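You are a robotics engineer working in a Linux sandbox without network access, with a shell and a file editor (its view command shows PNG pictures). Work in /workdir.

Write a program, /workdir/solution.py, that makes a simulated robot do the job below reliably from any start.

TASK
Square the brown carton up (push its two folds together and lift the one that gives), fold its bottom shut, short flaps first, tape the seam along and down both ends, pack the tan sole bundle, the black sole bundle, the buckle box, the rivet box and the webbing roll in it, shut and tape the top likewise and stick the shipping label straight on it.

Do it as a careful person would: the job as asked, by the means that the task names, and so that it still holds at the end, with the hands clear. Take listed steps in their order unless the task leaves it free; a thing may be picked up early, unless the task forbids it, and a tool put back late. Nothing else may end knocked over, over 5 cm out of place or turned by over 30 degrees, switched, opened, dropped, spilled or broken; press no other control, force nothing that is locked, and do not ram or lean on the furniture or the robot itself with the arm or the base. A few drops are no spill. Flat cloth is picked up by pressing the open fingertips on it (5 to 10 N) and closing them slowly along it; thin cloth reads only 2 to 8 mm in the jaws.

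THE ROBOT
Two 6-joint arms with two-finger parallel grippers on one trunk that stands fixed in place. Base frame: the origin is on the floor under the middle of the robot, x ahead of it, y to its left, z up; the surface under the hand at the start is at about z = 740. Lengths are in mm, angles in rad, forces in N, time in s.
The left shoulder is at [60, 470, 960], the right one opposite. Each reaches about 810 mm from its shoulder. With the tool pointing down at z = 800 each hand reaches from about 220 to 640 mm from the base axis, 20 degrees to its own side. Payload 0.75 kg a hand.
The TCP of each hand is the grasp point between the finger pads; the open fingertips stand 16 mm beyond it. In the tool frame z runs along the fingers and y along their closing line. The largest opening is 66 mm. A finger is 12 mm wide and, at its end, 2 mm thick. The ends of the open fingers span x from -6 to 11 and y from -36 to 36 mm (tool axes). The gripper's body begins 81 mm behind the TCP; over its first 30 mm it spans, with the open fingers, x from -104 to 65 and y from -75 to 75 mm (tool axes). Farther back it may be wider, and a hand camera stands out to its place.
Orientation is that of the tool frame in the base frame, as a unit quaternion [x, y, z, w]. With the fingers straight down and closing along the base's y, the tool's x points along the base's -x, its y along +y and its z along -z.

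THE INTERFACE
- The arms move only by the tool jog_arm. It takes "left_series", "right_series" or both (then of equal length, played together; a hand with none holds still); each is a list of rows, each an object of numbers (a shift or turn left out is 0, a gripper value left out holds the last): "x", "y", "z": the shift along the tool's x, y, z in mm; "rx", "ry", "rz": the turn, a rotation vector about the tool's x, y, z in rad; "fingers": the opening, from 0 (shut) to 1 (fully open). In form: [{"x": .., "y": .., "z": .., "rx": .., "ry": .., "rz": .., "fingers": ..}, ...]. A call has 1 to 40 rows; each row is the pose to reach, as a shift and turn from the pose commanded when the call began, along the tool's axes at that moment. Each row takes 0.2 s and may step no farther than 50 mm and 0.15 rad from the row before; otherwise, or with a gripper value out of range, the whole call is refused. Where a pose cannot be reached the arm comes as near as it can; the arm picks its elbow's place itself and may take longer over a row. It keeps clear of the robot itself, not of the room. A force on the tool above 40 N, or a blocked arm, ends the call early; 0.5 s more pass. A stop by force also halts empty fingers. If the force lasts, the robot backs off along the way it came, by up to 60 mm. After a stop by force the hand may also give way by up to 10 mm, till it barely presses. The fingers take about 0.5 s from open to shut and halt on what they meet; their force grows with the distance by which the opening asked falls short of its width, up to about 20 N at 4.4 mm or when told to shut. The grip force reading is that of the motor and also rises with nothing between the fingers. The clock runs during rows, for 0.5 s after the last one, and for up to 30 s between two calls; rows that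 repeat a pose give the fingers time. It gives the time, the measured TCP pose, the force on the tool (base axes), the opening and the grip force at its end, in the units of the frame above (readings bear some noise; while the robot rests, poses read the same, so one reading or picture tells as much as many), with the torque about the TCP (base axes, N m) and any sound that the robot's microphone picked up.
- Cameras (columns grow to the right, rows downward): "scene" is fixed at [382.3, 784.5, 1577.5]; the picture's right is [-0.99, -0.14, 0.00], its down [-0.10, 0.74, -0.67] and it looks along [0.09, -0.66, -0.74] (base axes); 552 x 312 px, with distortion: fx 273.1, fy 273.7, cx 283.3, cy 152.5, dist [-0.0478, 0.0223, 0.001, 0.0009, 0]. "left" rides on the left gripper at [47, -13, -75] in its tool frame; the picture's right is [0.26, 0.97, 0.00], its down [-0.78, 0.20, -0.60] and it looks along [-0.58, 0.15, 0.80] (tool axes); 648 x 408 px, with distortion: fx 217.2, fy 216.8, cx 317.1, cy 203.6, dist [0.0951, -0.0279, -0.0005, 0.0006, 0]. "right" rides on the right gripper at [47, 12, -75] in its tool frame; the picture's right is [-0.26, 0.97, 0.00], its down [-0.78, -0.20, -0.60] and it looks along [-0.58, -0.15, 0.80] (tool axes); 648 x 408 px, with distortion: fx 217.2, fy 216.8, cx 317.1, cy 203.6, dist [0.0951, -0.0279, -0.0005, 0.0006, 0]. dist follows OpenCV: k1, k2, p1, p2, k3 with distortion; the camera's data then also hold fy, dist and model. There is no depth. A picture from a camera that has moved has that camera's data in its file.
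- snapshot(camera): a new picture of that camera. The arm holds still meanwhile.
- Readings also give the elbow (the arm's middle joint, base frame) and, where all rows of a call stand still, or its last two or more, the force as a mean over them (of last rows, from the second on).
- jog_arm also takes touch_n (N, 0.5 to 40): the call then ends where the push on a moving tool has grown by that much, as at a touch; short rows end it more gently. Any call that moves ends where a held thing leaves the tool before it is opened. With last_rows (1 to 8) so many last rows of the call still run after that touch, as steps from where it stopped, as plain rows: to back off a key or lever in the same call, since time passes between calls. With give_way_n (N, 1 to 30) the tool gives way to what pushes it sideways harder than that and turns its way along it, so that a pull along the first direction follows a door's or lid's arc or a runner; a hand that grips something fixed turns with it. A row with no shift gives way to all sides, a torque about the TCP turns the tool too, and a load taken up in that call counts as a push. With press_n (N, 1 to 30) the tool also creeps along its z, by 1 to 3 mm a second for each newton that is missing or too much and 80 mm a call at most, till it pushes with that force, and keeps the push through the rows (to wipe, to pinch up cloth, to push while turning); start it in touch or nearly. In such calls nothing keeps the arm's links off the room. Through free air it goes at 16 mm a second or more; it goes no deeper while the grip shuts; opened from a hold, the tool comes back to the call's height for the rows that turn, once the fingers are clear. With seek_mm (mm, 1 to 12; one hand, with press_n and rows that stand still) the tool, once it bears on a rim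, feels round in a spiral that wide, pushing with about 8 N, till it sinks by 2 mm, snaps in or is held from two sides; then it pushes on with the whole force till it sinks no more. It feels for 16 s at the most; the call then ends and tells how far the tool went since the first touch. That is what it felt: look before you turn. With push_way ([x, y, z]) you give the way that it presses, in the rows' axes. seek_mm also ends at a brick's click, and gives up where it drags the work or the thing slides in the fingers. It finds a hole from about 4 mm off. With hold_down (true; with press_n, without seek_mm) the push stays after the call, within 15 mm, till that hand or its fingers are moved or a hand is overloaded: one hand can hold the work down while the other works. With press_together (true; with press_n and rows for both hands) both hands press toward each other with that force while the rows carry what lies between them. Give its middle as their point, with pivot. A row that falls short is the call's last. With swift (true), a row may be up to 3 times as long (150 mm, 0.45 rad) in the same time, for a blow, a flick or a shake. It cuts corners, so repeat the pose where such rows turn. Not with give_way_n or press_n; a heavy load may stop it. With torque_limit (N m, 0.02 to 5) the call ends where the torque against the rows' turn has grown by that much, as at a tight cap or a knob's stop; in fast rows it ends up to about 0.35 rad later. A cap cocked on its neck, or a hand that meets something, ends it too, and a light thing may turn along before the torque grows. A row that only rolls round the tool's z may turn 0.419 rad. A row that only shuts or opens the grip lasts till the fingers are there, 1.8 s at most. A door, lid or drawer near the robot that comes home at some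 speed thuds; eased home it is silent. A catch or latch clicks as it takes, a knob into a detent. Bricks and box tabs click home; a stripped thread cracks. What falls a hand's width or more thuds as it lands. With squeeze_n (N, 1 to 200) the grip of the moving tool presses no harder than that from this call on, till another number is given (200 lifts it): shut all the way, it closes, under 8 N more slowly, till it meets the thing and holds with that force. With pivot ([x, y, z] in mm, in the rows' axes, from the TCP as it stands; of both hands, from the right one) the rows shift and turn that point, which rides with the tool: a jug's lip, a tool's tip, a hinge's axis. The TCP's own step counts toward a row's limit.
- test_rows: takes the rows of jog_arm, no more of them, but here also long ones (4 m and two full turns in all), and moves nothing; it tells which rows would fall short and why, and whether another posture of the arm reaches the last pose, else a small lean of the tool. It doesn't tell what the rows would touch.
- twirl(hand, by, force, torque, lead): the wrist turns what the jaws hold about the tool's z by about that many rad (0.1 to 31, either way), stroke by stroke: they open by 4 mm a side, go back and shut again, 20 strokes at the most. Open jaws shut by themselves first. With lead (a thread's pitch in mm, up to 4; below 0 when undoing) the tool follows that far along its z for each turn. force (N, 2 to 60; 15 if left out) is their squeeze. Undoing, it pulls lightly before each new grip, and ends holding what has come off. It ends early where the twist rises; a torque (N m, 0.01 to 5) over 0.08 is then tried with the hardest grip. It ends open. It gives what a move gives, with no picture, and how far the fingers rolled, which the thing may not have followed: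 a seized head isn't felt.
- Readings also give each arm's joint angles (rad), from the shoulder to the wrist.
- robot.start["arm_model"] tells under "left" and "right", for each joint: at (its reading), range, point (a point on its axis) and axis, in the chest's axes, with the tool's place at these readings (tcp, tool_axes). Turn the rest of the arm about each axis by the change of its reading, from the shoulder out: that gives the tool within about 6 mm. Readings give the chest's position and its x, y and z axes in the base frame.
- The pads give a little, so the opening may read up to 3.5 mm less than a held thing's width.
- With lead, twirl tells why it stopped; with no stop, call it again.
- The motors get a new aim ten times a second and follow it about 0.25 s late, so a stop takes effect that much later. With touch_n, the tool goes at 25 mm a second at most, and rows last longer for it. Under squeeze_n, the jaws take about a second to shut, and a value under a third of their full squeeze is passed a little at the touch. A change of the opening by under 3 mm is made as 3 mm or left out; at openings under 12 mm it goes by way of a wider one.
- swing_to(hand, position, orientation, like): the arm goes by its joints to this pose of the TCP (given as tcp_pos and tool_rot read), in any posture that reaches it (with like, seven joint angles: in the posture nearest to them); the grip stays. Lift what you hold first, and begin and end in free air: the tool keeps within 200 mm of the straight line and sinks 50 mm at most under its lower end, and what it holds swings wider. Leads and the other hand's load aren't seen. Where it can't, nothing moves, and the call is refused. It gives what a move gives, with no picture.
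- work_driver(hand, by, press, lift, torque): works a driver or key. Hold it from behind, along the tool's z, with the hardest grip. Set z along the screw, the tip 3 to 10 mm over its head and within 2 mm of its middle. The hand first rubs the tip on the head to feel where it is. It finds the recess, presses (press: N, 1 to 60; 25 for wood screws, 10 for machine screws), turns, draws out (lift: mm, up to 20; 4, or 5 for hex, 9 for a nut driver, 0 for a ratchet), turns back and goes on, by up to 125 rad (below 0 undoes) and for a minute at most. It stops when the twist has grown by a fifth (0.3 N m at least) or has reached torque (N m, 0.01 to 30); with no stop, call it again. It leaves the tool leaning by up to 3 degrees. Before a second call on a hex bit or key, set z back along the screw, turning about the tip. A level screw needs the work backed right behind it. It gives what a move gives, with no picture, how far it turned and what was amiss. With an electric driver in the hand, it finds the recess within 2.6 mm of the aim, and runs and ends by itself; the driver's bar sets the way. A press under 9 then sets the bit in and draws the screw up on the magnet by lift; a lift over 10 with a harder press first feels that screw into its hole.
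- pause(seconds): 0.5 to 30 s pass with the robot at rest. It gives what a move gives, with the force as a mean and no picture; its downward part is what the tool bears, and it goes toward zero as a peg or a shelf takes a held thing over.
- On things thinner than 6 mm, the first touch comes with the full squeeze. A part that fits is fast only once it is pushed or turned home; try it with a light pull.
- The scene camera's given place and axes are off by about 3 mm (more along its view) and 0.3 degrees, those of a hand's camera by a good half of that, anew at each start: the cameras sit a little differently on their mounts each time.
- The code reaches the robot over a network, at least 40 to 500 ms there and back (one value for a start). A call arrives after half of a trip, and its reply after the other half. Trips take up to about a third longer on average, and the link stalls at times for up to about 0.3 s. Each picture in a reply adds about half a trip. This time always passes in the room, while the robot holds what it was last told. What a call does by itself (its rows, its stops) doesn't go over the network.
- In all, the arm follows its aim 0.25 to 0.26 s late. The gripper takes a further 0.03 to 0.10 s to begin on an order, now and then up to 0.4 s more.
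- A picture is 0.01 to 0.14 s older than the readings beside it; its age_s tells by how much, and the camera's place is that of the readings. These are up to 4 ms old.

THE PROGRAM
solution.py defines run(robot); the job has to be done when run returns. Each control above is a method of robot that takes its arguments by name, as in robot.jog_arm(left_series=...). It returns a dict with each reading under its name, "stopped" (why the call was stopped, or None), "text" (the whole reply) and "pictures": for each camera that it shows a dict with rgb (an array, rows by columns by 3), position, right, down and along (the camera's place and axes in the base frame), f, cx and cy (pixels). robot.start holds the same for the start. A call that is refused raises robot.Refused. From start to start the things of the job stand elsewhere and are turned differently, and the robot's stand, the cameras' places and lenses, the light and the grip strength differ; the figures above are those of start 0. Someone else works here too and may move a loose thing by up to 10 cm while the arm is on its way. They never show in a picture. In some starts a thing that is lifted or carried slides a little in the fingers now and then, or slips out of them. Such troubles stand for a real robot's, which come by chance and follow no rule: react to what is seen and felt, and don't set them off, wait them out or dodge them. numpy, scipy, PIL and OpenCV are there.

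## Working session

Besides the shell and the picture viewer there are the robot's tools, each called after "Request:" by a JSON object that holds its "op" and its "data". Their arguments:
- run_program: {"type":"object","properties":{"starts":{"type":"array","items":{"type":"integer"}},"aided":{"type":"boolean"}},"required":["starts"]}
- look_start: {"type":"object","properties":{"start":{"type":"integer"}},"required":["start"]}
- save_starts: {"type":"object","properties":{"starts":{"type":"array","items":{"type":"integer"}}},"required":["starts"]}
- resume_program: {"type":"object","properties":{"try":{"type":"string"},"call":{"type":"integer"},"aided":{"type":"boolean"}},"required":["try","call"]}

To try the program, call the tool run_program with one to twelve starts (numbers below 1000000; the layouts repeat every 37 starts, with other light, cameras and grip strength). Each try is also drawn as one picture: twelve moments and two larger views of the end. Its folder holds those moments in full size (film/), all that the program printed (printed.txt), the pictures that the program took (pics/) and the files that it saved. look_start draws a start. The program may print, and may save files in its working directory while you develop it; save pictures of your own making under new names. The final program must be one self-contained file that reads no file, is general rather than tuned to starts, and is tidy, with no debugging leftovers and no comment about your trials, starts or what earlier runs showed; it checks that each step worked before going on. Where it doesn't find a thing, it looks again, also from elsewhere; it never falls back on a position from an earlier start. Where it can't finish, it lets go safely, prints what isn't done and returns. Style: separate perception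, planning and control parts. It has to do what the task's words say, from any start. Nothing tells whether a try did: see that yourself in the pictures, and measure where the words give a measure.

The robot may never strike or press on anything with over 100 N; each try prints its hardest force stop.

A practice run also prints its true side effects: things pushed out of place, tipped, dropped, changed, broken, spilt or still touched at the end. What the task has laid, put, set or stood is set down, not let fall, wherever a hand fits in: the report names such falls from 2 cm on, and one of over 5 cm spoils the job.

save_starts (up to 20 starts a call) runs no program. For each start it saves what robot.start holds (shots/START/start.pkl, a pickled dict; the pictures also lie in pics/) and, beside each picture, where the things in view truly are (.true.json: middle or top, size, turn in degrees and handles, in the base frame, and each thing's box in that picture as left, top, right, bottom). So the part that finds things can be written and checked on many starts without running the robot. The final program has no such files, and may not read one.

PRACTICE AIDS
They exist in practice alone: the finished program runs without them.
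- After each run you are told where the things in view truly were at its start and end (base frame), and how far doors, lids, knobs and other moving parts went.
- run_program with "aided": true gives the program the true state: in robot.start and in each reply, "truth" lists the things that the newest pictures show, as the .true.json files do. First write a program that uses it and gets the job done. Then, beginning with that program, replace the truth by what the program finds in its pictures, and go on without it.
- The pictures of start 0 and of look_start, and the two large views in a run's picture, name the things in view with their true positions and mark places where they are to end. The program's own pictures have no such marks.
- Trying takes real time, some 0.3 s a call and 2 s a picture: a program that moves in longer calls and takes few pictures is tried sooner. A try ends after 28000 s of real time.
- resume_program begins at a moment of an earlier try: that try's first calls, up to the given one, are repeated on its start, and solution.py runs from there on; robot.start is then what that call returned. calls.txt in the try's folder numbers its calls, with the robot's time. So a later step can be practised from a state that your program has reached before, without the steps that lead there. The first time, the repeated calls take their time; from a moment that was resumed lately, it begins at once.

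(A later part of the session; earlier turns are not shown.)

```bash
cd /workdir; for s in 448 450 452 458 461 462 463 464 466 471 474 475; do echo $s $(grep -E "   gun " runs/101_start$s/log.txt | cut -c22- | tr -s ' ' | tr '\n' '|') picks $(grep -c "> pick_up left" runs/101_start$s/log.txt) shifts $(grep -c "> shift_flat" runs/101_start$s/log.txt) longs $(grep -c "> fold_long" runs/101_start$s/log.txt) shorts $(grep -c "> fold_short" runs/101_start$s/log.txt) stands $(grep -c "> stand_carton" runs/101_start$s/log.txt) bends $(grep -c "> bend" runs/101_start$s/log.txt); done; echo; awk '$1>=560 && $1<=850' runs/101_start474/log.txt | grep -E "SEEN|> |done|TROUBLE|longs|held|==" | cut -c1-5,19-150
```

```text
448 un [-3. 0. 8.] TRUE -0 9|un [2. 0. 2.] TRUE -0 6| picks 2 shifts 1 longs 2 shorts 4 stands 1 bends 4
450 un [-0. 0. -2.] TRUE -2 2|un [-0. 0. -1.] TRUE -1 0| picks 2 shifts 2 longs 2 shorts 4 stands 1 bends 4
452 un [-1. 0. 3.] TRUE -2 4|un [ 1. -0. 2.] TRUE -1 3| picks 2 shifts 1 longs 2 shorts 4 stands 1 bends 4
458 un [-1. 0. -5.] TRUE -1 -1|un [-4. 0. -5.] TRUE -0 -0| picks 2 shifts 1 longs 2 shorts 4 stands 2 bends 4
461 un [-1. 0. 1.] TRUE -2 -3|un [ 1. -0. 1.] TRUE -0 -3| picks 2 shifts 2 longs 2 shorts 4 stands 2 bends 4
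462 un [ 1. 0. -1.] TRUE 0 3|un [ 0. -0. 1.] TRUE 1 6| picks 2 shifts 1 longs 2 shorts 4 stands 1 bends 4
463 un [-5. 0. 0.] TRUE -1 2|un [0. 0. 1.] TRUE -1 -0| picks 2 shifts 1 longs 2 shorts 4 stands 2 bends 4
464 un [ 5. 0. -5.] TRUE 2 -3|un [-4. 0. -7.] TRUE -2 -6|un [ 2. 0. -8.] TRUE -0 -5| picks 3 shifts 1 longs 2 shorts 4 stands 2 bends 4
466 un [2. 0. 0.] TRUE 1 3|un [-1. 0. -0.] TRUE -2 2| picks 2 shifts 1 longs 2 shorts 4 stands 2 bends 4
471 un [1. 0. 1.] TRUE -2 -1|un [2. 0. 1.] TRUE -2 -3| picks 2 shifts 1 longs 2 shorts 4 stands 1 bends 4
474 un [ 1. 0. 15.] TRUE 0 -3|un [ 0. 0. 25.] TRUE -1 -3|un [-3. 0. 11.] TRUE -1 -1|un [-1. 0. 7.] TRUE -2 -3|un [-4. 0. 2.] TRUE -2 -1| picks 3 shifts 1 longs 5 shorts 4 stands 2 bends 4
475 un [ 2. -0. -4.] TRUE -1 -3|un [ 2. 0. -7.] TRUE -1 -8| picks 2 shifts 1 longs 2 shorts 4 stands 2 bends 4

 571  done U 388,-47 h91.2 sh88 f-44 l0 b-42 r0
 572 = 11 shutting the top
 577  SEEN U 382,-45 h91.5 sh88 f-44 l-2 b-39 r1 (0.80) TRUE U 388,-47 h91.2 sh88 f-44 l0 b-42 r0
 577  bend (20, -15)
 589   held U 391,-48 h87.0 sh88 f21 l0 b22 r0 l tip[421 -44 896] lag[ 2  3 -7] F[ 8 -3 -1] w54 r tip[347 -46 907] lag[ 2 -4 -4] F[-6 -3 
 592   held U 391,-48 h86.9 sh88 f-19 l0 b-16 r0 l tip[511 -37 901] lag[ 7  7 -3] F[-8  4 -1] w54 r tip[259 -51 889] lag[-3 -1 -3] F[ 4  
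 593  done U 391,-48 h86.8 sh88 f-5 l0 b-5 r0
 600  SEEN U 384,-46 h86.7 sh88 f-4 l-4 b-4 r2 (0.76) TRUE U 391,-48 h86.8 sh88 f-5 l0 b-5 r0
 600  fold_short_flap right
 613   held U 391,-49 h87.2 sh88 f-5 l0 b-5 r136 l tip[304  22 891] lag[ 2  0 -1] F[0 2 0] w2 r tip[ 338 -117  804] lag[-3 -6 -8] F[-1  4
 616  done U 391,-49 h87.2 sh88 f-5 l0 b-5 r78
 623  SEEN U 384,-47 h87.1 sh88 f-4 l-5 b-5 r73 (0.77) TRUE U 391,-49 h87.3 sh88 f-5 l0 b-5 r78
 623  fold_short_flap left
 636   held U 391,-49 h87.1 sh88 f-4 l136 b-5 r78 l tip[345  30 805] lag[-1  7 -7] F[-2 -4  7] w0 r tip[296 -99 892] lag[ 0  1 -1] F[ 0 -
 639  done U 392,-48 h87.1 sh88 f-4 l78 b-5 r78
 646  SEEN U 385,-47 h86.9 sh88 f-3 l73 b-5 r73 (0.74) TRUE U 391,-48 h87.1 sh88 f-4 l78 b-5 r78
 646  fold_long_flaps U 385,-38 h42.2 sh88 f60 l60 b60 r60
 646   longs left [(55, 48, 64.0), (50, 40, 63.0)] (24.0, 0, -1)
 674   held U 394,-38 h42.1 sh89 f38 l88 b63 r89 l tip[471 -15 863] lag[5 3 0] F[ 3 -2  2] w2 r tip[294 -47 879] lag[-1  2  1] F[1 0 2] w
 679   held U 392,-35 h43.7 sh89 f61 l88 b35 r87 l tip[487   8 889] lag[-1  1 -5] F[ 7 -4 -1] w22 r tip[300 -55 864] lag[-3  2  1] F[-2 -
 682  done U 393,-36 h45.8 sh89 f25 l86 b34 r87
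 689  SEEN U 385,-34 h47.6 sh89 f24 l85 b27 r85 (0.79) TRUE U 392,-35 h47.3 sh89 f25 l86 b27 r86
 689  fold_long_flaps U 385,-38 h42.2 sh89 f60 l60 b60 r60
 689   longs left [(45, 48, 50.0), (50, 40, 63.0)] None
 715   held U 394,-43 h41.3 sh89 f39 l87 b50 r88 l tip[470 -23 877] lag[-1 -1  5] F[ 2 -1  0] w2 r tip[295 -51 879] lag[ 1 -2  1] F[2 0 3
 720   held U 391,-38 h42.8 sh89 f62 l88 b34 r88 l tip[485   8 897] lag[ 1  2 -3] F[ 6 -5 -2] w22 r tip[301 -58 864] lag[-2  0  0] F[-3 -
 723  done U 391,-38 h44.2 sh89 f27 l86 b32 r87
 730  SEEN U 383,-36 h45.2 sh89 f27 l85 b27 r85 (0.80) TRUE U 391,-37 h44.9 sh89 f27 l86 b27 r86
 730 ROUBLE the long flaps do not stay folded ['fold_shut', 'take_to_taping']
 730  recover
 735  done U 391,-37 h44.9 sh89 f27 l86 b27 r86
 740  SEEN U 383,-36 h45.2 sh89 f27 l85 b27 r85 (0.78) TRUE U 391,-37 h44.9 sh89 f27 l86 b27 r86
 740  fold_long_flaps U 385,-38 h42.2 sh89 f60 l60 b60 r60
 740   longs left [(45, 48, 50.0), (50, 40, 63.0)] None
 763   held U 393,-43 h42.2 sh89 f39 l87 b50 r88 l tip[470 -24 874] lag[-1 -2  2] F[ 4 -4  1] w2 r tip[295 -50 877] lag[ 0  0 -1] F[1 0 3
 768   held U 390,-39 h44.3 sh89 f62 l88 b34 r88 l tip[484   8 895] lag[ 0  2 -5] F[ 7 -5 -2] w22 r tip[299 -58 863] lag[-3  0  0] F[-2 -
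 771  done U 390,-38 h44.5 sh89 f28 l86 b33 r86
 778  SEEN U 382,-35 h46.4 sh89 f27 l85 b27 r85 (0.79) TRUE U 389,-36 h46.0 sh89 f28 l86 b27 r86
 778  fold_long_flaps U 385,-38 h42.2 sh89 f60 l60 b60 r60
 778   longs left [(50, 48, 64.0), (50, 40, 63.0)] None
 804   held U 393,-39 h42.2 sh89 f40 l88 b64 r88 l tip[468 -16 863] lag[0 1 0] F[2 0 3] w2 r tip[293 -49 877] lag[-2  0 -1] F[-1 -2  4] w
 809   held U 391,-37 h43.4 sh89 f62 l88 b36 r88 l tip[483   8 892] lag[-2  0 -4] F[ 6 -4 -1] w22 r tip[299 -58 864] lag[-3  0  0] F[-2  
 812  done U 391,-36 h44.3 sh89 f28 l86 b35 r87
 819  SEEN U 384,-34 h45.4 sh89 f28 l85 b28 r85 (0.81) TRUE U 391,-36 h45.0 sh89 f28 l86 b30 r86
 819 = 12 taping the top
 819  bend (92,) (35, -35)
 830   held U 391,-36 h44.8 sh89 f90 l90 b90 r90 l tip[395   6 845] lag[2 4 1] F[-2  8 10] w0 r tip[382 -78 844] lag[ 7 -5  1] F[ 5 -1 11
 831  done U 391,-36 h44.9 sh89 f50 l88 b50 r88
 838  SEEN U 384,-35 h45.4 sh89 f50 l85 b50 r85 (0.83) TRUE U 391,-36 h44.9 sh89 f50 l88 b50 r88
 838  pick_up left gun
 849  done U 391,-36 h44.9 sh89 f50 l88 b50 r88
```

```bash
cd /workdir && ls && cat fb.sh && wc -l src/*.py && grep -n "longs_folded" -A14 src/job.py | head -120
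```

```text
K.py
an1.py
an2.py
an3.py
an4.py
b.sh
cache
cal1.py
cal2.py
cal3.py
colors.py
design.py
e1.py
ed.py
endviews.py
exp.py
fb.sh
jl.py
keep
lay.py
layouts.pkl
lg.py
lg2.sh
lib0.py
midviews.py
mklay.py
mock.py
mockall.sh
mont.py
p1.py
p2.py
p3.py
p4.py
p5.py
pics
pics.py
plot.py
rb.sh
runs
shots
solution.py
src
src_ctx3
start0
t1.py
t10.py
t11.py
t12.py
t13.py
t14.py
t15.py
t16.py
t17.py
t18.py
t19.py
t2.py
t20.py
t21.py
t22.py
t23.py
t24.py
t25.py
t26.py
t27.py
t28.py
t29.py
t3.py
t30.py
t31.py
t32.py
t33.py
t34.py
t35.py
t36.py
t37.py
t38.py
t39.py
t4.py
t40.py
t41.py
t42.py
t43.py
t44.py
t45.py
t46.py
t47.py
t48.py
t49.py
t5.py
t50.py
t51.py
t52.py
t53.py
t54.py
t55.py
t56.py
t57.py
t58.py
t59.py
t6.py
t60.py
t7.py
t8.py
t9.py
tlib.py
tr.py
truecal.pkl
truthutil.py
v
vlib.py
#!/bin/bash
cd /workdir; cat src/kin.py src/percept.py src/plan.py src/control.py src/job.py > solution.py; python3 -c "import ast,sys; ast.parse(open('solution.py').read())" && wc solution.py
   260 src/control.py
   208 src/dev.py
    94 src/dev0.py
   134 src/dev_old.py
   877 src/job.py
   201 src/kin.py
   812 src/percept.py
   603 src/plan.py
  3189 total
704:def longs_folded(carton):
705-    """Whether the long flaps lean in far enough to keep the short ones down."""
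706-    least, most = sorted(carton.flaps[name] for name in LONG)
707-    return least > 10 and most > 28
708-
709-
710-def take_to_taping(rig):
711-    """See to it that the long flaps are folded and the carton stands where the gun can follow its seam."""
712-    for last in (False, False, True):
713-        carton = inspect(rig)
714-        goal = taping_place(rig.bench, carton)
715:        if longs_folded(carton) and carton.near(goal, 25, 8) and gun_reaches(carton):
716-            return
717-        expect(not last, 'the long flaps do not stay folded')
718-        fold_long_flaps(rig, goal)
719-
720-
721-def fold_shut(rig):
722-    bench = rig.bench
723-    if max(inspect(rig).flaps[name] for name in LONG) < 25 and not bench.packed:
724-        put_in_place(rig, folding_place(bench, bench.carton))
725-    for name in SHORT:
726-        flaps = inspect(rig).flaps
727-        if flaps[name] < 50:
728-            if rig.again or not all(-14 < flaps[long] < (3 if bench.packed else 9) for long in LONG):
729-                bend(rig, (20, -15), -4, 4, width=54)
```

```bash
cd /workdir && grep -n "def gun_in_hand" -B3 -A70 src/percept.py; grep -n "def gun_sits_well" -A25 src/*.py; grep -n "def take_gun" -A50 src/job.py
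```

```text
515-    return None
516-
517-
518:def gun_in_hand(views, T):
519-    """The pose of the held gun, which may have slid or twisted between the fingers, or None if it is not near T."""
520-    def slid(start, p):
521-        along, out, twist = start + p
522-        return T @ shift(along - 175, 0, out) @ ry(twist) @ shift(175)
523-
524-    def model(start, p):
525-        gun = slid(start, p)
526-        roll = [block(gun @ shift(-107, 60) @ rz(turn), (-53.5, -9.4, -24), (53.5, 9.4, 24)) for turn in range(0, 180, 20)]
527-        return [('orange', roll), looks_of('gun', gun)[1]]
528-
529-    fits = [(start, *fit(views, partial(model, start), np.zeros(3), vec(5, 3, 5), (16, 10, 6, 3, 3)))
530-            for start in product((0, 12, -12, 24, 36), (0, -12, -24), (0, 8, -8, 18, -18))]
531-    start, p, tally = max(fits, key=lambda found: found[2][..., 1].sum())
532-    looked, agreed = tally.sum(axis=(0, 1))
533-    return slid(start, p) @ shift(-3, 0, -3) if agreed >= max(10, 0.27 * looked) else None  # boxes overstate rounded parts
534-
535-
536-def search_things(views, names, bench, middle):
537-    """The poses of those of the named things that show within reach of a place."""
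538-    views = [view.without(bench.carton.solids()) for view in views]
539-    found = search_goods(views, names, middle, bench.things(*names))
540-    if 'gun' in names:
541-        found['gun'] = search_gun(views, middle)
542-    if 'label' in names:
543-        found['label'] = search_label(views, bench.boards['left'])
544-    found = {name: refine(views, name, bench.grounded(name, T)) for name, T in found.items() if T is not None}
545-    return {name: T for name, T in found.items() if T is not None}
546-
547-
548-class Eyes:
549-    """Makes views out of pictures, allowing for the errors of the arms and the cameras.
550-
551-    Each camera's errors begin with its mount's shift and turn; a hand's go on with its arm's joints and stand."""
552-
553-    HAND_SPREAD = vec(1.6, 1.6, 1.6, 0.2, 0.2, 0.2, 0.8, 0.45, 0.4, 2.5, 1.4, 3.5, 4.0, 4.0, 2.5, 0.25, 0.25)
554-    SPREADS = {'left': HAND_SPREAD, 'right': HAND_SPREAD, 'scene': vec(3.0, 3.0, 5.0, 0.35, 0.35, 0.35)}
555-    JOINTS, ROLL, STAND = slice(6, 12), 11, slice(12, 17)
556-
557-    def __init__(self, arms):
558-        self.arms = arms
559-        self.errors = {camera: 0 * spread for camera, spread in self.SPREADS.items()}
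560-        self.balances = {}
561-
562-    def view(self, camera, picture):
563-        view = View(picture, self.balances.get(camera))
564-        view.camera, view.mount = camera, view.pose
565-        if camera in SIDE:
566-            arm = self.arms[camera]
567-            hand = forward(camera, arm.q, stand(camera))
568-            view.hide(finger_solids(hand, arm.width))
569-            view.joints, view.mount = arm.q.copy(), inv(hand) @ view.pose
570-        view.pose = self.true_pose(view, self.errors[camera])
571-        for side, arm in self.arms.items():
572-            if side != camera:
573-                view.hide(hand_solids(arm.pose, arm.width) + limb_solids(side, arm.q + arm.offset))
574-        return view
575-
576-    def true_pose(self, view, error):
577-        mount = view.mount @ nudge(np.r_[error[:3], np.radians(error[3:6])])
578-        if view.camera not in SIDE:
579-            return mount
580-        return forward(view.camera, view.joints + np.radians(error[self.JOINTS]), stand(view.camera, error[self.STAND])) @ mount
581-
582-    def find_rolls(self, views):
583-        """Find the roll error of each wrist that makes all views agree best about where the table shows."""
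584-        def votes(view):
585-            view.pose = self.true_pose(view, self.errors[view.camera])
586-            return evidence([view], 'table')[WORK_AREA]
587-
588-        fixed = 2 * sum(votes(view) for view in views if view.camera == 'scene')
src/job.py:435:def gun_sits_well(rig):
src/job.py-436-    """See with the right camera how the gun sits in the left hand, and allow for it if it has slid."""
src/job.py-437-    arm, views = rig.arms['left'], []
src/job.py-438-    expect(arm.width > 15, 'the gun has slipped from the fingers')
src/job.py-439-    for way in ((300, 15, 118), (330, 20, 95)):
src/job.py-440-        look_from(rig, 'right', place(arm.pose @ arm.held, (-130, 45, 0)), *way)
src/job.py-441-        views.append(rig.look('right'))
src/job.py-442-        seen = gun_in_hand(views, arm.pose @ arm.held)
src/job.py-443-        if seen is not None and np.all(np.abs((inv(seen) @ arm.pose @ arm.held)[:3, 3]) < (7, 5, 8)):
src/job.py-444-            break
src/job.py-445-    else:
src/job.py-446-        if seen is None:
src/job.py-447-            return False
src/job.py-448-        arm.carry('gun', inv(arm.pose) @ seen, [T @ arm.held @ inv(seen) @ arm.pose for T in arm.way_up])
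src/job.py-449-    grip = inv(arm.held)
src/job.py-450-    return grip[2, 3] < GUN_GRIP[2, 3] + 10 and grip[:3, 2] @ GUN_GRIP[:3, 2] > cos(12)
src/job.py-451-
src/job.py-452-
src/job.py-453-def take_gun(rig):
src/job.py-454-    """Pick the gun up, and once more if it does not sit well."""
src/job.py-455-    for last in (False, True):
src/job.py-456-        if not rig.arms['left'].holds:
src/job.py-457-            pick_up(rig, 'left', 'gun', lambda: (np.eye(4), GUN_GRIP), 46, 200)
src/job.py-458-        if gun_sits_well(rig) or last:
src/job.py-459-            return
src/job.py-460-        put_back(rig, 'left')
453:def take_gun(rig):
454-    """Pick the gun up, and once more if it does not sit well."""
455-    for last in (False, True):
456-        if not rig.arms['left'].holds:
457-            pick_up(rig, 'left', 'gun', lambda: (np.eye(4), GUN_GRIP), 46, 200)
458-        if gun_sits_well(rig) or last:
459-            return
460-        put_back(rig, 'left')
461-
462-
463-def put_back(rig, side):
464-    """Lay the gun, or one of the goods, down where it was first taken from."""
465-    arm = rig.arms[side]
466-    T, *way_up = arm.way_up
467-    rig.travel(side, way_up[-1])
468-    rig.settle(side)
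469-    rig.go(side, [*way_up[:0:-1], shift(z=8) @ T], speed=60)
470-    rig.go(side, shift(z=-3) @ T, speed=20)
471-    rig.bench.places[arm.holds] = rig.bench.taken.pop(arm.holds)
472-    arm.carry()
473-    rig.go(side, T, rows=2)
474-    rig.grip(**{side: min(66, arm.width + 24)})
475-    rig.go(side, shift(z=50) @ T, speed=80)
476-
477-
478-def put_in(rig):
479-    """Lower what the right hand holds into the carton until it bears on something, and let it go."""
480-    bench, arm, name = rig.bench, rig.arms['right'], rig.arms['right'].holds
481-    above, *way, put = packing_way(bench, name, inv(arm.held))
482-    rig.travel('right', above)
483-    rig.settle('right')
484-    confirm(rig, 'right')
485-    rig.go('right', way[0], speed=100, free=True)
486-    for T in (between(*way, 0.5), way[1], put):
487-        rig.go('right', T, speed=40)
488-        if arm.lag[2] > 8:
489-            break
490-    expect(arm.width > 15, f'the {name} has slipped from the fingers')
491-    arm.carry()
492-    rig.grip(right=min(66, arm.width + 14))
493-    rig.go('right', [T @ shift(z=-25), above], free=True)
494-
495-
496-def is_packed(rig, name):
497-    """Look into the carton for one of the goods, and note it if it is there."""
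498-    bench = rig.bench
499-    for way in (None, *FROM_ABOVE[:2]):
500-        if way:
501-            look_from(rig, 'right', bench.carton.rim[:3, 3], *way)
502-        if lies_in(rig.look('right'), bench.carton, name):
503-            bench.packed[name] = inv(bench.carton.rim) @ slot(bench.carton, name)
```

```bash
cd /workdir && cat t56.py && cat t54.py && ls runs | tail -30 && grep -n -i "gun" runs/101_start474/log.txt | head -50
```

```text
from vlib import *
cases=pickle.load(open('/workdir/cache/guncases.pkl','rb'))
part=int(sys.argv[1]); rng=np.random.default_rng(part)
def desc(T,G):
    D=inv(T)@G; return np.r_[(place(D,(-175,0,0))-(-175,0,0))[[0,2]], np.degrees(np.arctan2(-D[2,0],D[0,0]))].round(0)
errs=[]
for k,c in enumerate(cases):
    if k%2!=part: continue
    views=[view_of(s) for s in c]; r=rig_of(c[0]); a=r.arms['left']; T=a.pose@a.held
    G=gun_in_hand(views,T)
    if G is None: print(k,'none'); continue
    if k%4<2: d=np.array([rng.uniform(-5,30),rng.uniform(-27,0),rng.uniform(-22,22)])
    else: d=np.array([rng.uniform(-5,30),rng.uniform(-27,0),rng.choice([-1,1])*rng.uniform(25,80)])
    B=G@inv(shift(d[0]-175,0,d[1])@ry(d[2])@shift(175))
    H=gun_in_hand(views,B)
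    if k%4<2:
        e=None if H is None else desc(G,H)
        if e is None or np.abs(e).max()>3: print(k,len(views),d.round(),'->',e)
    elif H is not None: print('far',k,len(views),d.round(),'->',desc(B,H))
from vlib import *
import re,os,time,pickle
cases=[]
for run in sorted(glob.glob('/workdir/runs/08[56]_*')+glob.glob('/workdir/runs/090_*')):
    run=os.path.basename(run)
    ns=[int(l.split()[0]) for l in open(f'/workdir/runs/{run}/log.txt') if '    gun ' in l]
    if not ns: continue
    S={s['n']:s for s in load(run) if s['cam']=='right'}
    prev=None
    for n in ns:
        if n not in S: continue
        s=S[n]
        if prev and n-prev['n']<=3: cases[-1].append(s)
        else: cases.append([s])
        prev=s
pickle.dump(cases,open('/workdir/cache/guncases.pkl','wb')); print(len(cases),sum(len(c)>1 for c in cases))
096_start402
097_start408
097_start410
097_start413
097_start416
097_start419
097_start422
097_start428
097_start431
097_start434
097_start437
097_start440
097_start442
098_start408
098_start422
098_start442
099_start408
100_start408
101_start448
101_start450
101_start452
101_start458
101_start461
101_start462
101_start463
101_start464
101_start466
101_start471
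101_start474
101_start475
4:  28   53s  1.6m   refine gun [-5, 4, 0, 2] from [-4, 5, 0, 0]
11:  32   61s  2.0m   cal gun[-6, 3, 0, 1] label[-6, 2, 0, 0] buckl[-8, 1, 0, 0] rivet[-8, 1, 0, 0] webbi[-7, 1, 0, 0] tan s[-8, 1, 0, 1] black[-8, 0, 0, 0] flat [404.5  10.1] 4.2 TRUE T 411,9 h4.1 sh2  edge 242
75: 241  436s  8.6m > pick_up left gun
76: 244  446s  8.7m   refine gun [-6, 3, 0, 1] from [-6, 3, 0, 1]
77: 246  448s  8.7m   refine gun [-6, 2, 0, 0] from [-6, 3, 0, 1]
81: 251  463s  8.9m    INHAND gun [-1.  2.  2.] tilt 83 w 21.7
83: 254  468s  9.1m    gun [ 1.  0. 15.] TRUE 0 -3
84: 256  473s  9.2m    gun [ 0.  0. 25.] TRUE -1 -3
111: 302  574s 11.3m    INHAND gun [ 3.  3. -0.] tilt 29 w 21.7
115: 313  598s 11.6m > pick_up left gun
116: 316  608s 11.7m   refine gun [0, 1, 0, 0] from [-2, 0, 0, 0]
117: 318  610s 11.8m   refine gun [-5, 2, 0, 0] from [0, 1, 0, 0]
121: 324  625s 12.0m    INHAND gun [-2.  2.  1.] tilt 83 w 21.7
123: 327  630s 12.2m    gun [-3.  0. 11.] TRUE -1 -1
124: 329  635s 12.3m    gun [-1.  0.  7.] TRUE -2 -3
157: 369  731s 14.4m    INHAND gun [4. 3. 3.] tilt 13 w 21.7
367: 838 1507s 30.3m > pick_up left gun
368: 841 1517s 30.4m   refine gun [-6, 1, 0, -1] from [-8, 0, 0, 0]
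369: 843 1520s 30.5m   refine gun [-6, 1, 0, 0] from [-6, 1, 0, -1]
373: 848 1534s 30.7m    INHAND gun [-3.  2.  3.] tilt 81 w 21.7
375: 851 1539s 30.8m    gun [-4.  0.  2.] TRUE -2 -1
396: 878 1602s 32.8m    INHAND gun [-6. -3.  3.] tilt 91 w 21.7
411: 888 1621s 33.3m    INHAND gun [-2.  2.  5.] tilt 91 w 22.0
412: 890 1630s 33.5m    INHAND gun [4. 3. 3.] tilt 13 w 21.7
```

```bash
cd /workdir && sed -n 1,434p src/job.py
```

```text
# ======================================================================
# Looking
# ======================================================================

SURVEY = [(380, 400, 1060, 0, 0, 0), (400, 110, 950, 20, -90, -30), (500, 110, 890, 20, -30, -30), (400, 110, 890, 0, -120, 90),
          (350, 230, 890, 40, 0, 0), (500, 350, 950, 40, -30, 120), (350, 350, 890, 40, -150, 30)]
FROM_ABOVE = [(330, 80, 180), (260, 70, 90), (330, 72, 0), (400, 75, 270)]
FROM_THE_SIDES = [{'left': (380, 35, 85), 'right': (380, 30, 110)}, dict.fromkeys(SIDE, (450, 60, 130))]


def look_from(rig, side, target, distance, elevation, azimuth):
    arm = rig.arms[side]
    obstacles = rig.bench.obstacles() + rig.arms[OTHER[side]].boxes()
    rig.travel(side, lookout(side, target, distance, elevation, azimuth, obstacles, arm.load), None if arm.holds else 66)


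def survey(rig):
    """Calibrate the arms and cameras on what lies on the table, and note where it lies."""
    views = []
    for left, right in zip(range(7), (0, 4, 5, 6, 1, 2, 3)):
        rig.move(leaning('left', *SURVEY[left]), leaning('right', *SURVEY[right]), free=True, fingers=66)
        views += [rig.look(camera) for camera in ('left', 'right', 'scene')[:2 if left % 3 else 3]]
    rig.eyes.find_rolls(views)
    rig.calibrate(views, search_table(views), (24, 18, 12, 8, 5, 3))
    found = rig.calibrate(views, search_table(views), (12, 8, 5, 3))
    rig.bench = Bench(found)
    for side, board in rig.bench.boards.items():
        steep = []
        for way, ahead in zip(FROM_ABOVE, (0, 70)):
            look_from(rig, side, board[:3, 3] + (ahead, 0, 50), *way)
            steep.append(rig.look(side))
        found.update(search_things(steep, BELONGS[side], rig.bench, board[:3, 3]))
        views += steep
    found['flat'] = right_way_round(views, found['flat'])
    rig.bench = Bench(rig.calibrate(views, found, (8, 5, 3, 3)))
    for name in BELONGS['left'] + BELONGS['right']:
        if name not in rig.bench.places:
            look_for(rig, name)


def look_for(rig, name):
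    """Search for a thing from above its board, and then from above the table between the boards."""
    bench = rig.bench
    side = 'left' if name in BELONGS['left'] else 'right'
    board, between_boards = bench.boards[side][:3, 3], vec(bench.carton.x, bench.carton.y + 170 * SIDE[side], TABLE_Z)
    for middle, way in [(middle, way) for way in FROM_ABOVE for middle in (board, between_boards)]:
        with suppress(Trouble):
            look_from(rig, side, middle + vec(0, 0, 50), *way)
            found = search_things([rig.look(side)], [name], bench, middle)
            if found:
                return bench.places.update(found)
    raise Trouble(f'the {name} is not to be seen')


def home_in(rig, side, name, choose_grip, opening):
    """Bring a hand down to just above a thing, watching that thing on the way; returns the chosen cant and grip."""
    bench = rig.bench
    for heights in ((105, 45), (105, 45), (105, 65), (105,)):
        if name not in bench.places:
            look_for(rig, name)
        aimed, taking = bench.places[name], choose_grip()
        expect(taking is not None, f'the hand has no room to take the {name}')
        grip = taking[0] @ taking[1]
        rig.travel(side, shift(z=105) @ aimed @ grip, opening)
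        for height in heights:
            rig.go(side, shift(z=height) @ bench.places[name] @ grip, speed=100, free=True)
            seen = refine([rig.look(side)], name, bench.places.pop(name))
            if seen is None:
                break
            bench.places[name] = bench.grounded(name, seen)
            if np.linalg.norm((seen - aimed)[:3, 3]) > 15:
                break
        else:
            return taking
    raise Trouble(f'the {name} does not stay where it was seen')


def carton_views(rig, *sides):
    """Pictures from some hands and the fixed camera, with what the hands hold blanked."""
    held = [place(arm.pose, box) for arm in rig.arms.values() for box in arm.load]
    return [rig.look(camera).without(held) for camera in (*sides, 'scene')]


def inspect(rig):
    """Look at the carton from three sides, unless that was the last thing done; notes and returns how it stands."""
    bench = rig.bench
    if bench.seen_at == rig.reply['t']:
        return bench.carton
    for ways in FROM_THE_SIDES:
        for side, way in ways.items():
            look_from(rig, side, bench.carton.middle, *way)
        views = carton_views(rig, *SIDE)
        for expected in dict.fromkeys((bench.carton, bench.last_seen)):
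            carton, agreement = find_carton([view.without(bench.things(*bench.packed)) for view in views], expected)
            if agreement > 0.58:
                bench.carton = bench.last_seen = carton
                bench.views, bench.seen_at = views, rig.reply['t']
                return carton
    raise Trouble('the carton is not to be made out')


def confirm(rig, *sides):
    """Make sure from close by that the carton is still where it was seen."""
    for view in carton_views(rig, *sides):
        expect(card_share(view.without(rig.bench.things()), rig.bench.carton) > 0.6, 'the carton has moved')


# ======================================================================
# Handling
# ======================================================================

NO_PUSH = dict.fromkeys(SIDE, (0, 0, 0))


def make_way(rig, side, T):
    """Take a hand away if it is near where the other one is to go."""
    if gap(np.concatenate([hand_points(T, 66), hand_points(T @ shift(z=-55), 66)]), rig.arms[side].boxes()) < 30:
        rig.travel(side, home(side))


def approach(rig, poses, width):
    """Bring both hands, one after the other, to poses in free air beside the carton."""
    make_way(rig, 'right', poses['left'])
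    for side in SIDE:
        rig.travel(side, poses[side], width)
    rig.settle(*SIDE)
    confirm(rig, *SIDE)


def pinch(rig, side, T, opening=30.0):
    """Go to a flap and shut the fingers on it."""
    rig.travel(side, T @ shift(z=-52), opening)
    rig.settle(side)
    confirm(rig, side)
    rig.go(side, T, speed=80, free=True)
    rig.grip(**{side: 0})
    expect(1.2 < rig.arms[side].width < 6, f'the {side} hand has missed the flap')


def release(rig, *sides, opening=18.0, back=50.0):
    """Open the fingers and draw them back."""
    rig.set_down = {}
    rig.grip(**dict.fromkeys(sides, opening))
    rig.move(**{side: rig.arms[side].goal @ shift(z=-back) for side in sides}, speed=100, push=NO_PUSH)


def shift_flat(rig, goal, force=6.0):
    """Take the flat carton between the hands by two opposite edges and slide it to another place."""
    bench = rig.bench
    way, lifted = sliding_way(bench, goal)
    holds = ((-90, 25), (90, -25)) if lifted else [(turn, along) for turn in (0, -90, 90, 180) for along in (0, -35, 35, -75, -110)]
    shares = [{side: [(side, *hold, lean) for lean in (0, 20, -20, 35, -35)] for side in SIDE} for hold in holds]
    hands = choose_both(shares, lambda option: [edge_hook(option[0], stage, *option[1:]) for stage in way],
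                        [bench.obstacles('carton')] * len(way), dict.fromkeys(SIDE, 66), 10, 'shift the carton')

    def both(stages, off=0.0, up=0.0):
        return {side: [shift(z=up) @ edge_hook(side, stage, *hands[side][1:], off) for stage in stages] for side in SIDE}

    def pushes(stage):
        return {side: place(rz(stage.yaw + hands[side][1]), (0, -SIDE[side] * force, 0)) for side in SIDE}

    def at(stage, off, up):
        return {side: poses[0] for side, poses in both([stage], off, up).items()}

    approach(rig, at(way[0], 10, 40), 66)
    rig.move(**at(way[0], 10, 16), speed=80, free=True)
    rig.rehearse(at(way[0], 12, 3), at(way[0], 5, 0))
    rig.move(**at(way[0], -1, 0), speed=15)
    rig.move(**at(way[0], -1, 0), push=pushes(way[0]))
    for stage in way:
        bench.carton, rig.set_down = stage, at(stage, -1, 0)
        rig.move(**at(stage, -1, 48 * lifted), speed=60, push=pushes(stage))
        expect(np.linalg.norm(rig.arms['left'].lag + rig.arms['right'].lag) < 24, 'the flat carton has caught on something')
    rig.set_down = {}
    rig.move(**at(goal, -1, 0), speed=30)
    rig.move(**at(goal, 7, 0), speed=40, push=NO_PUSH)
    rig.move(**at(goal, 8, 40))


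def open_tube(rig):
    """Push the two folds together, lift the right one, and bend the tube far past square so that it stays open."""
    tube, left, right = rig.bench.carton, rig.arms['left'], rig.arms['right']
    slide, shear = np.clip((tube.y + 170) / 138, 0.5, 1), max(tube.shear, 2)
    C = tube.frame @ shift(y=slide * WIDTH * (1 - cos(shear)))

    def hooks(back_off, up=0.0):
        return {side: shift(z=up) @ T for side, T in zip(SIDE, opening_stage(C, shear, heights, slide, back_off))}

    def span():
        return np.linalg.norm(place(left.pose, (0, 33, TIP)) - place(right.pose, (0, -33, TIP)))

    def follow(angles, forces, speed, rows=2):
        for angle, force in zip(angles, forces):
            if angle >= shear:
                L, R, way = opening_stage(C, angle, heights, slide)
                rig.move(L, R, speed=speed, rows=rows, push={'left': -force * way * (1, 1, 0), 'right': force * way})

    wide = np.clip(hook_room(rig.bench, tube), 7, 13)
    for heights in ((2, 8.5), (1.5, 10), (1, 7), (3, 8.5)):
        approach(rig, hooks(wide, 40), 66)
        rig.move(**hooks(wide, 16), speed=80, free=True)
        rig.rehearse(hooks(wide, 3), hooks(5))
        rig.move(**hooks(-1.5), speed=12)
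        follow((shear,), (8,), 10, rows=5)
        before = span()
        if abs(before - np.hypot(LENGTH + WIDTH * cos(shear), WIDTH * sin(shear))) < 8:
            follow((4, 6, 10, 13, 16, 23, 30), (12, 16, 18, 18, 17, 16, 15), 40)
            if shear > 15 or before - 25 < span() < before - 3:
                break
            follow((16, 10, shear), (12, 10, 4), 40)
        rig.move(**{side: [hooks(5)[side], hooks(wide, 40)[side]] for side in SIDE}, speed=40, push=NO_PUSH)
    else:
        raise Trouble('neither fold gives')
    follow((45, 60, 72, 82), (15, 14, 12, 10), 60)
    C = C @ shift(y=9 - slide * WIDTH * (1 - cos(82)))
    lean = choose('right', range(0, 31, 6), lambda lean: [notch(C, angle, lean) for angle in (96, 115, 134)], [], 66,
                  what='bend the tube')

    def lean_on(angle, down, across, **other_hand):
        pushes = {'right': place(rz(tube.yaw), (0, across, -down)), **dict.fromkeys(other_hand, (0, 0, 0))}
        rig.move(right=notch(C, angle, lean), **other_hand, speed=50, rows=3, push=pushes)

    lean_on(88, 20, 7)
    lean_on(96, 20, 6, left=shift(*place(rz(tube.yaw), (0, 12, 4))) @ left.goal @ shift(z=-25))
    rig.bench.carton = Tube(*C[:2, 3], tube.yaw, 96)
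    rig.travel('left', home('left'))
    rig.bench.carton = rig.bench.carton.changed(shear=56)
    for stage in ((106, 16, 4), (118, 12, 3), (134, 11, 2)):
        lean_on(*stage)
    rig.wait(5)
    for stage in ((115, 8, 1), (95, 6, 1), (75, 4, 1), (60, 2, 0), (48, 0, 0)):
        lean_on(*stage)
    rig.go('right', [shift(y=-10, z=up) @ right.goal for up in (15, 90)], free=True)


def stand_carton(rig, spot):
    """Take the empty carton by a long flap and stand it where another one stands; a lying tube opens further as it hangs."""
    bench, carton = rig.bench, rig.bench.carton
    lying = isinstance(carton, Tube)
    hanging = carton.changed(shear=max(carton.shear, 80)) if lying else carton
    goal = spot.changed(carton.flaps, shear=hanging.shear)

    def way(option):
        name, grip, swerve = option
        about = shift(*place(inv(hanging.crease(name)), hanging.middle))
        start, end = (stage.crease(name) @ about for stage in (carton, goal))
        high = shift(z=930 - start[2, 3] if lying else 15) @ start, shift(z=45 if lying else 15) @ end
        stages = [turned(between(*high, share, 0), swerve * sin(180 * share)) for share in np.linspace(0, 1, 16 if lying else 4)]
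        return [on_flap(carton, name, ry(-9 * lying) @ grip)] + [T @ inv(about) @ ry(carton.flaps[name]) @ grip
                                                                 for T in stages + [shift(z=8) @ end, shift(z=-2) @ end]]

    def checked(option):
        poses = way(option)
        return [poses[0] @ shift(z=-52), *poses, poses[-1] @ shift(z=-50)]

    def grips(side):
        return [(name, grip, SIDE[side] * (tilt - 15) * lying) for tilt in (25, 35, 15, 45, 55) for name in (('back',) if lying else LONG)
                for along in ((45, 15, -15, -45) if lying else (0,)) for grip in flap_grips(carton, name, side, along * SIDE[side], 44, (tilt,))]

    obstacles = [bench.obstacles()] * 2 + [bench.obstacles('carton')] * 19
    side, option = choose_hand({side: grips(side) for side in ('right', 'left')}, checked, obstacles, 54, 'take the carton')
    poses = way(option)
    rig.travel(OTHER[side], home(OTHER[side]))
    pinch(rig, side, poses[0], 54 if lying else 40)
    rig.set_down = {side: poses[1::-1]}
    rig.go(side, poses[1:-2], speed=120, free=True)
    rig.set_down, bench.carton = {side: poses[-2:]}, goal
    expect(rig.arms[side].width > 1.2, 'the carton has slipped from the fingers')
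    rig.go(side, poses[-2], speed=50)
    rig.go(side, poses[-1], speed=25)
    release(rig, side, opening=30)


def bend(rig, angles, rest, force, alongs=(0,), width=0.0):
    """Push the long flaps, one with each hand, to some angles in turn; they are expected to come to rest at `rest`."""
    carton = rig.bench.carton
    strokes = list(zip([carton.flaps] + [dict.fromkeys(LONG, angle) for angle in angles], angles))

    def stroke(start, end, shares):
        way = np.sign(end - start['front'])
        return [(carton.changed({name: start[name] + k * (end - start[name]) for name in LONG}), way) for k in shares]

    def pose(stage, option, off=0.0):
        (bent, way), (name, along, pointing) = stage, option
        along += place(inv(carton.crease(name)), carton.middle)[1]
        return pressing(bent, name, bent.flaps[name], pointing, way, along, off=off, width=width)

    def both(stages, off=0.0):
        return {side: [pose(stage, hands[side], off)[0] for stage in stages] for side in SIDE}

    checked = [stage for start, end in strokes for stage in stroke(start, end, (0, 0.5, 1))]
    shares = [{side: [(name, along, T) for T in (astride() if width else pointings((15, 30, 45)))] for side, name in zip(SIDE, order)}
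              for along in alongs for order in (LONG, LONG[::-1])]
    hands = choose_both(shares, lambda option: [pose(stage, option, 14)[0] for stage in checked],
                        [rig.bench.obstacles('carton') + bent.solids() for bent, _ in checked],
                        dict.fromkeys(SIDE, width), what='bend the flaps')
    approach(rig, {side: pose(checked[0], hands[side], 14)[0] for side in SIDE}, width)
    for start, end in strokes:
        stages = stroke(start, end, np.linspace(0, 1, 5))
        rig.move(**both(stages[:1]), speed=40, push=NO_PUSH)
        rig.move(**both(stages[1:]), speed=60, push={side: force * pose(stages[-1], hands[side])[1] for side in SIDE})
        rig.wait(2.5)
    rig.bench.carton = carton.changed(dict.fromkeys(LONG, rest))
    back = [(bent, stages[0][1]) for bent, _ in stroke(dict.fromkeys(LONG, end), rest, (0.5, 1))]
    rig.move(**both(back, 10), speed=90, push=NO_PUSH)


def fold_short_flap(rig, name):
    """Bend a short flap well in while the other hand steadies the carton by its front flap."""
    bench, carton, holder = rig.bench, rig.bench.carton, OTHER[name]
    grip = choose(holder, [on_flap(carton, 'front', G) for G in flap_grips(carton, 'front', holder, 60, 50, (35, 50))],
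                  lambda T: [T @ shift(z=-55), T], bench.obstacles(), 30, what='hold the front flap')
    near, start = towards_end(carton, name, 'front'), carton.flaps[name]
    strokes = [(np.maximum(angles, start), force) for angles, force in (((start, 15, 30), 4), ((50, 70), 6), ((90, 110, 128), 10))]

    def pose(option, angle, off=0.0):
        """While the push is still sideways it is given high up and close to the front wall, or it would shear the tube."""
        tilt, roll = option
        pointing = rx(roll) @ ry(SIDE[name] * tilt) @ tool((0, 0, 0), (0, 0, -1), (0, -1, 0))
        along, radius = np.interp(angle, (50, 100), (56, 32)), np.interp(angle, (50, 90), (64, 52))
        return pressing(carton, name, angle, pointing, 1, near * along, radius, off)

    pointing = choose(name, [(tilt, roll) for tilt in (15, 30, 45) for roll in (18, 12)],
                      lambda option: [pose(option, angle)[0] for angles, _ in strokes for angle in angles],
                      bench.obstacles(name) + hand_boxes(grip, 0), 0, what='fold its short flap')
    make_way(rig, name, grip)
    pinch(rig, holder, grip)
    rig.travel(name, pose(pointing, start, 20)[0], 0)
    rig.settle(name)
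    for angles, force in strokes:
        rig.go(name, [pose(pointing, angle)[0] for angle in angles], speed=60, push={name: force * pose(pointing, angles[-1])[1]})
    rig.wait(2.5)
    rig.go(name, [pose(pointing, angle, off)[0] for angle, off in ((105, 0), (80, 0), (70, 15))], speed=90, push=NO_PUSH)
    release(rig, holder)
    bench.carton = carton.changed({name: 73.0}, shear=88.0)


def fold_long_flaps(rig, goal):
    """Hold the short flaps down, fold the long ones over them, and take the carton by them to another place."""
    bench, carton = rig.bench, rig.bench.carton
    way = [carried(carton, goal, share) for share in np.linspace(0, 1, 7)[1:]]
    first, grips, wedging = plan_long_flaps(bench, way)
    second, angles = OTHER[first], {side: grips[side][1] for side in SIDE}

    def rolled(side, angle=None, stage=carton, lift=0.0):
        return shift(z=lift) @ on_flap(stage, LONG_FLAP[side], grips[side][0], angle)

    def roll(side, start, end, stage=carton):
        rig.go(side, [rolled(side, angle, stage) for angle in np.linspace(start, end, int(abs(end - start) / 15) + 2)[1:]], speed=60)

    make_way(rig, second, rolled(first))
    pinch(rig, first, rolled(first))
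    over = min(45, angles[first])
    if wedging:
        rig.travel(second, wedge(carton, *wedging, 60), 56)
        rig.go(second, wedge(carton, *wedging, 32), free=True)
        rig.settle(second)
        rig.go(second, wedge(carton, *wedging, -18), speed=40)
        roll(first, carton.flaps[LONG_FLAP[first]], over)
        rig.go(second, wedge(carton, *wedging, 70), speed=100, fingers=40)
    roll(first, over, angles[first])
    bench.carton = carton.changed({LONG_FLAP[first]: angles[first], 'left': 85, 'right': 85})
    pinch(rig, second, rolled(second), 44)
    roll(second, carton.flaps[LONG_FLAP[second]], angles[second])
    rig.set_down = {side: rolled(side, angles[side]) for side in SIDE}
    rig.move(**{side: rolled(side, angles[side], lift=10) for side in SIDE}, speed=40,
             push=dict.fromkeys(SIDE, (0, 0, 0.5 if carton.legs else 3.0)))
    rig.move(**{side: [rolled(side, angles[side], stage, 10) for stage in way] for side in SIDE}, speed=100)
    rig.set_down, bench.carton = {}, goal.changed({'front': 37, 'back': 37, 'left': 85, 'right': 85})
    rig.move(**{side: rolled(side, angles[side], goal) for side in SIDE}, speed=40, push=NO_PUSH)
    halfway = max(40, angles[second])
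    roll(second, angles[second], halfway, goal)
    for side, angle in ((first, angles[first]), (second, halfway)):
        furthest, letting_go = grips[side][2:]
        roll(side, angle, furthest, goal)
        rig.wait(2)
        roll(side, furthest, letting_go, goal)
        release(rig, side, opening=22, back=40)


def flip(rig, goals, force=8.0):
    """Take the carton between the hands by two opposite corners, roll it half a turn and stand it on its taped bottom."""
    bench, carton = rig.bench, rig.bench.carton
    plans = []
    for goal in goals:
        plans.append((goal, *plan_flip(bench, carton, goal)))
        if plans[-1][-1] > 0.35:
            break
    goal, stages, hands, comfort = max(plans, key=lambda plan: plan[-1])
    expect(comfort > 0, 'the hands have no room to turn the carton over')
    start, end = stages[0][0], stages[-1][0]

    def both(stages, off=0.0):
        return {side: [flipping(carton, stage, hands[side], off) for stage in stages] for side in SIDE}

    def pushes(stage):
        return {side: -SIDE[side] * force * stage[0][:3, 0] + vec(0, 0, 0.6) for side in SIDE}

    approach(rig, {side: poses[0] for side, poses in both(stages[:1], 30).items()}, 66)
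    rig.move(**both(stages[:1]), speed=40)
    rig.move(**both(stages[:1]), push=pushes(stages[0]))
    expect(abs((rig.arms['left'].lag - rig.arms['right'].lag) @ start[:3, 0]) < 18, 'the hands have missed the corners')
    for k in (2, 4, 6, 8):
        rig.set_down = both(stages[k - 1::-1] if k < 6 else stages[k - 1:])
        bench.carton = carton if k < 6 else goal
        rig.move(**both(stages[k - 1:k + 1]), speed=100, push=pushes(stages[k]))
    rig.set_down = both(stages[-1:])
    rig.move(**both([(shift(z=12) @ end, 180)]), speed=80)
    rig.set_down = {}
    rig.move(**both([(shift(z=-2) @ end, 180)]), speed=25)
    rig.move(**both(stages[-1:], 30), speed=60, push=NO_PUSH)


def pick_up(rig, side, name, choose_grip, opening, squeeze):
    bench, arm = rig.bench, rig.arms[side]
    expected = bench.places.get(name)
    cant, grip = home_in(rig, side, name, choose_grip, opening)
    moved = expected is None or np.linalg.norm((bench.places[name] - expected)[:3, 3]) > 25
    origin = bench.taken.get(name, bench.places[name] if moved else expected)
    (T, *way_up), way_back = ([lying @ cant @ grip, *lifting_way(bench, name, lying @ cant, grip)] for lying in (bench.places[name], origin))
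    rig.go(side, shift(z=30) @ T, speed=60, free=True)
    rig.settle(side)
    rig.go(side, T, speed=60, free=True)
    expect(np.linalg.norm(arm.lag) < 9 and arm.force[2] < 14, f'the fingers have landed on the {name}')
    rig.grip(squeeze, **{side: 0})
    expect(17 < arm.width < (27 if name == 'gun' else 62), f'the fingers have missed the {name}')
    arm.carry(name, inv(grip), way_back)
    bench.taken[name] = origin
    del bench.places[name]
    rig.go(side, way_up, speed=60)
```

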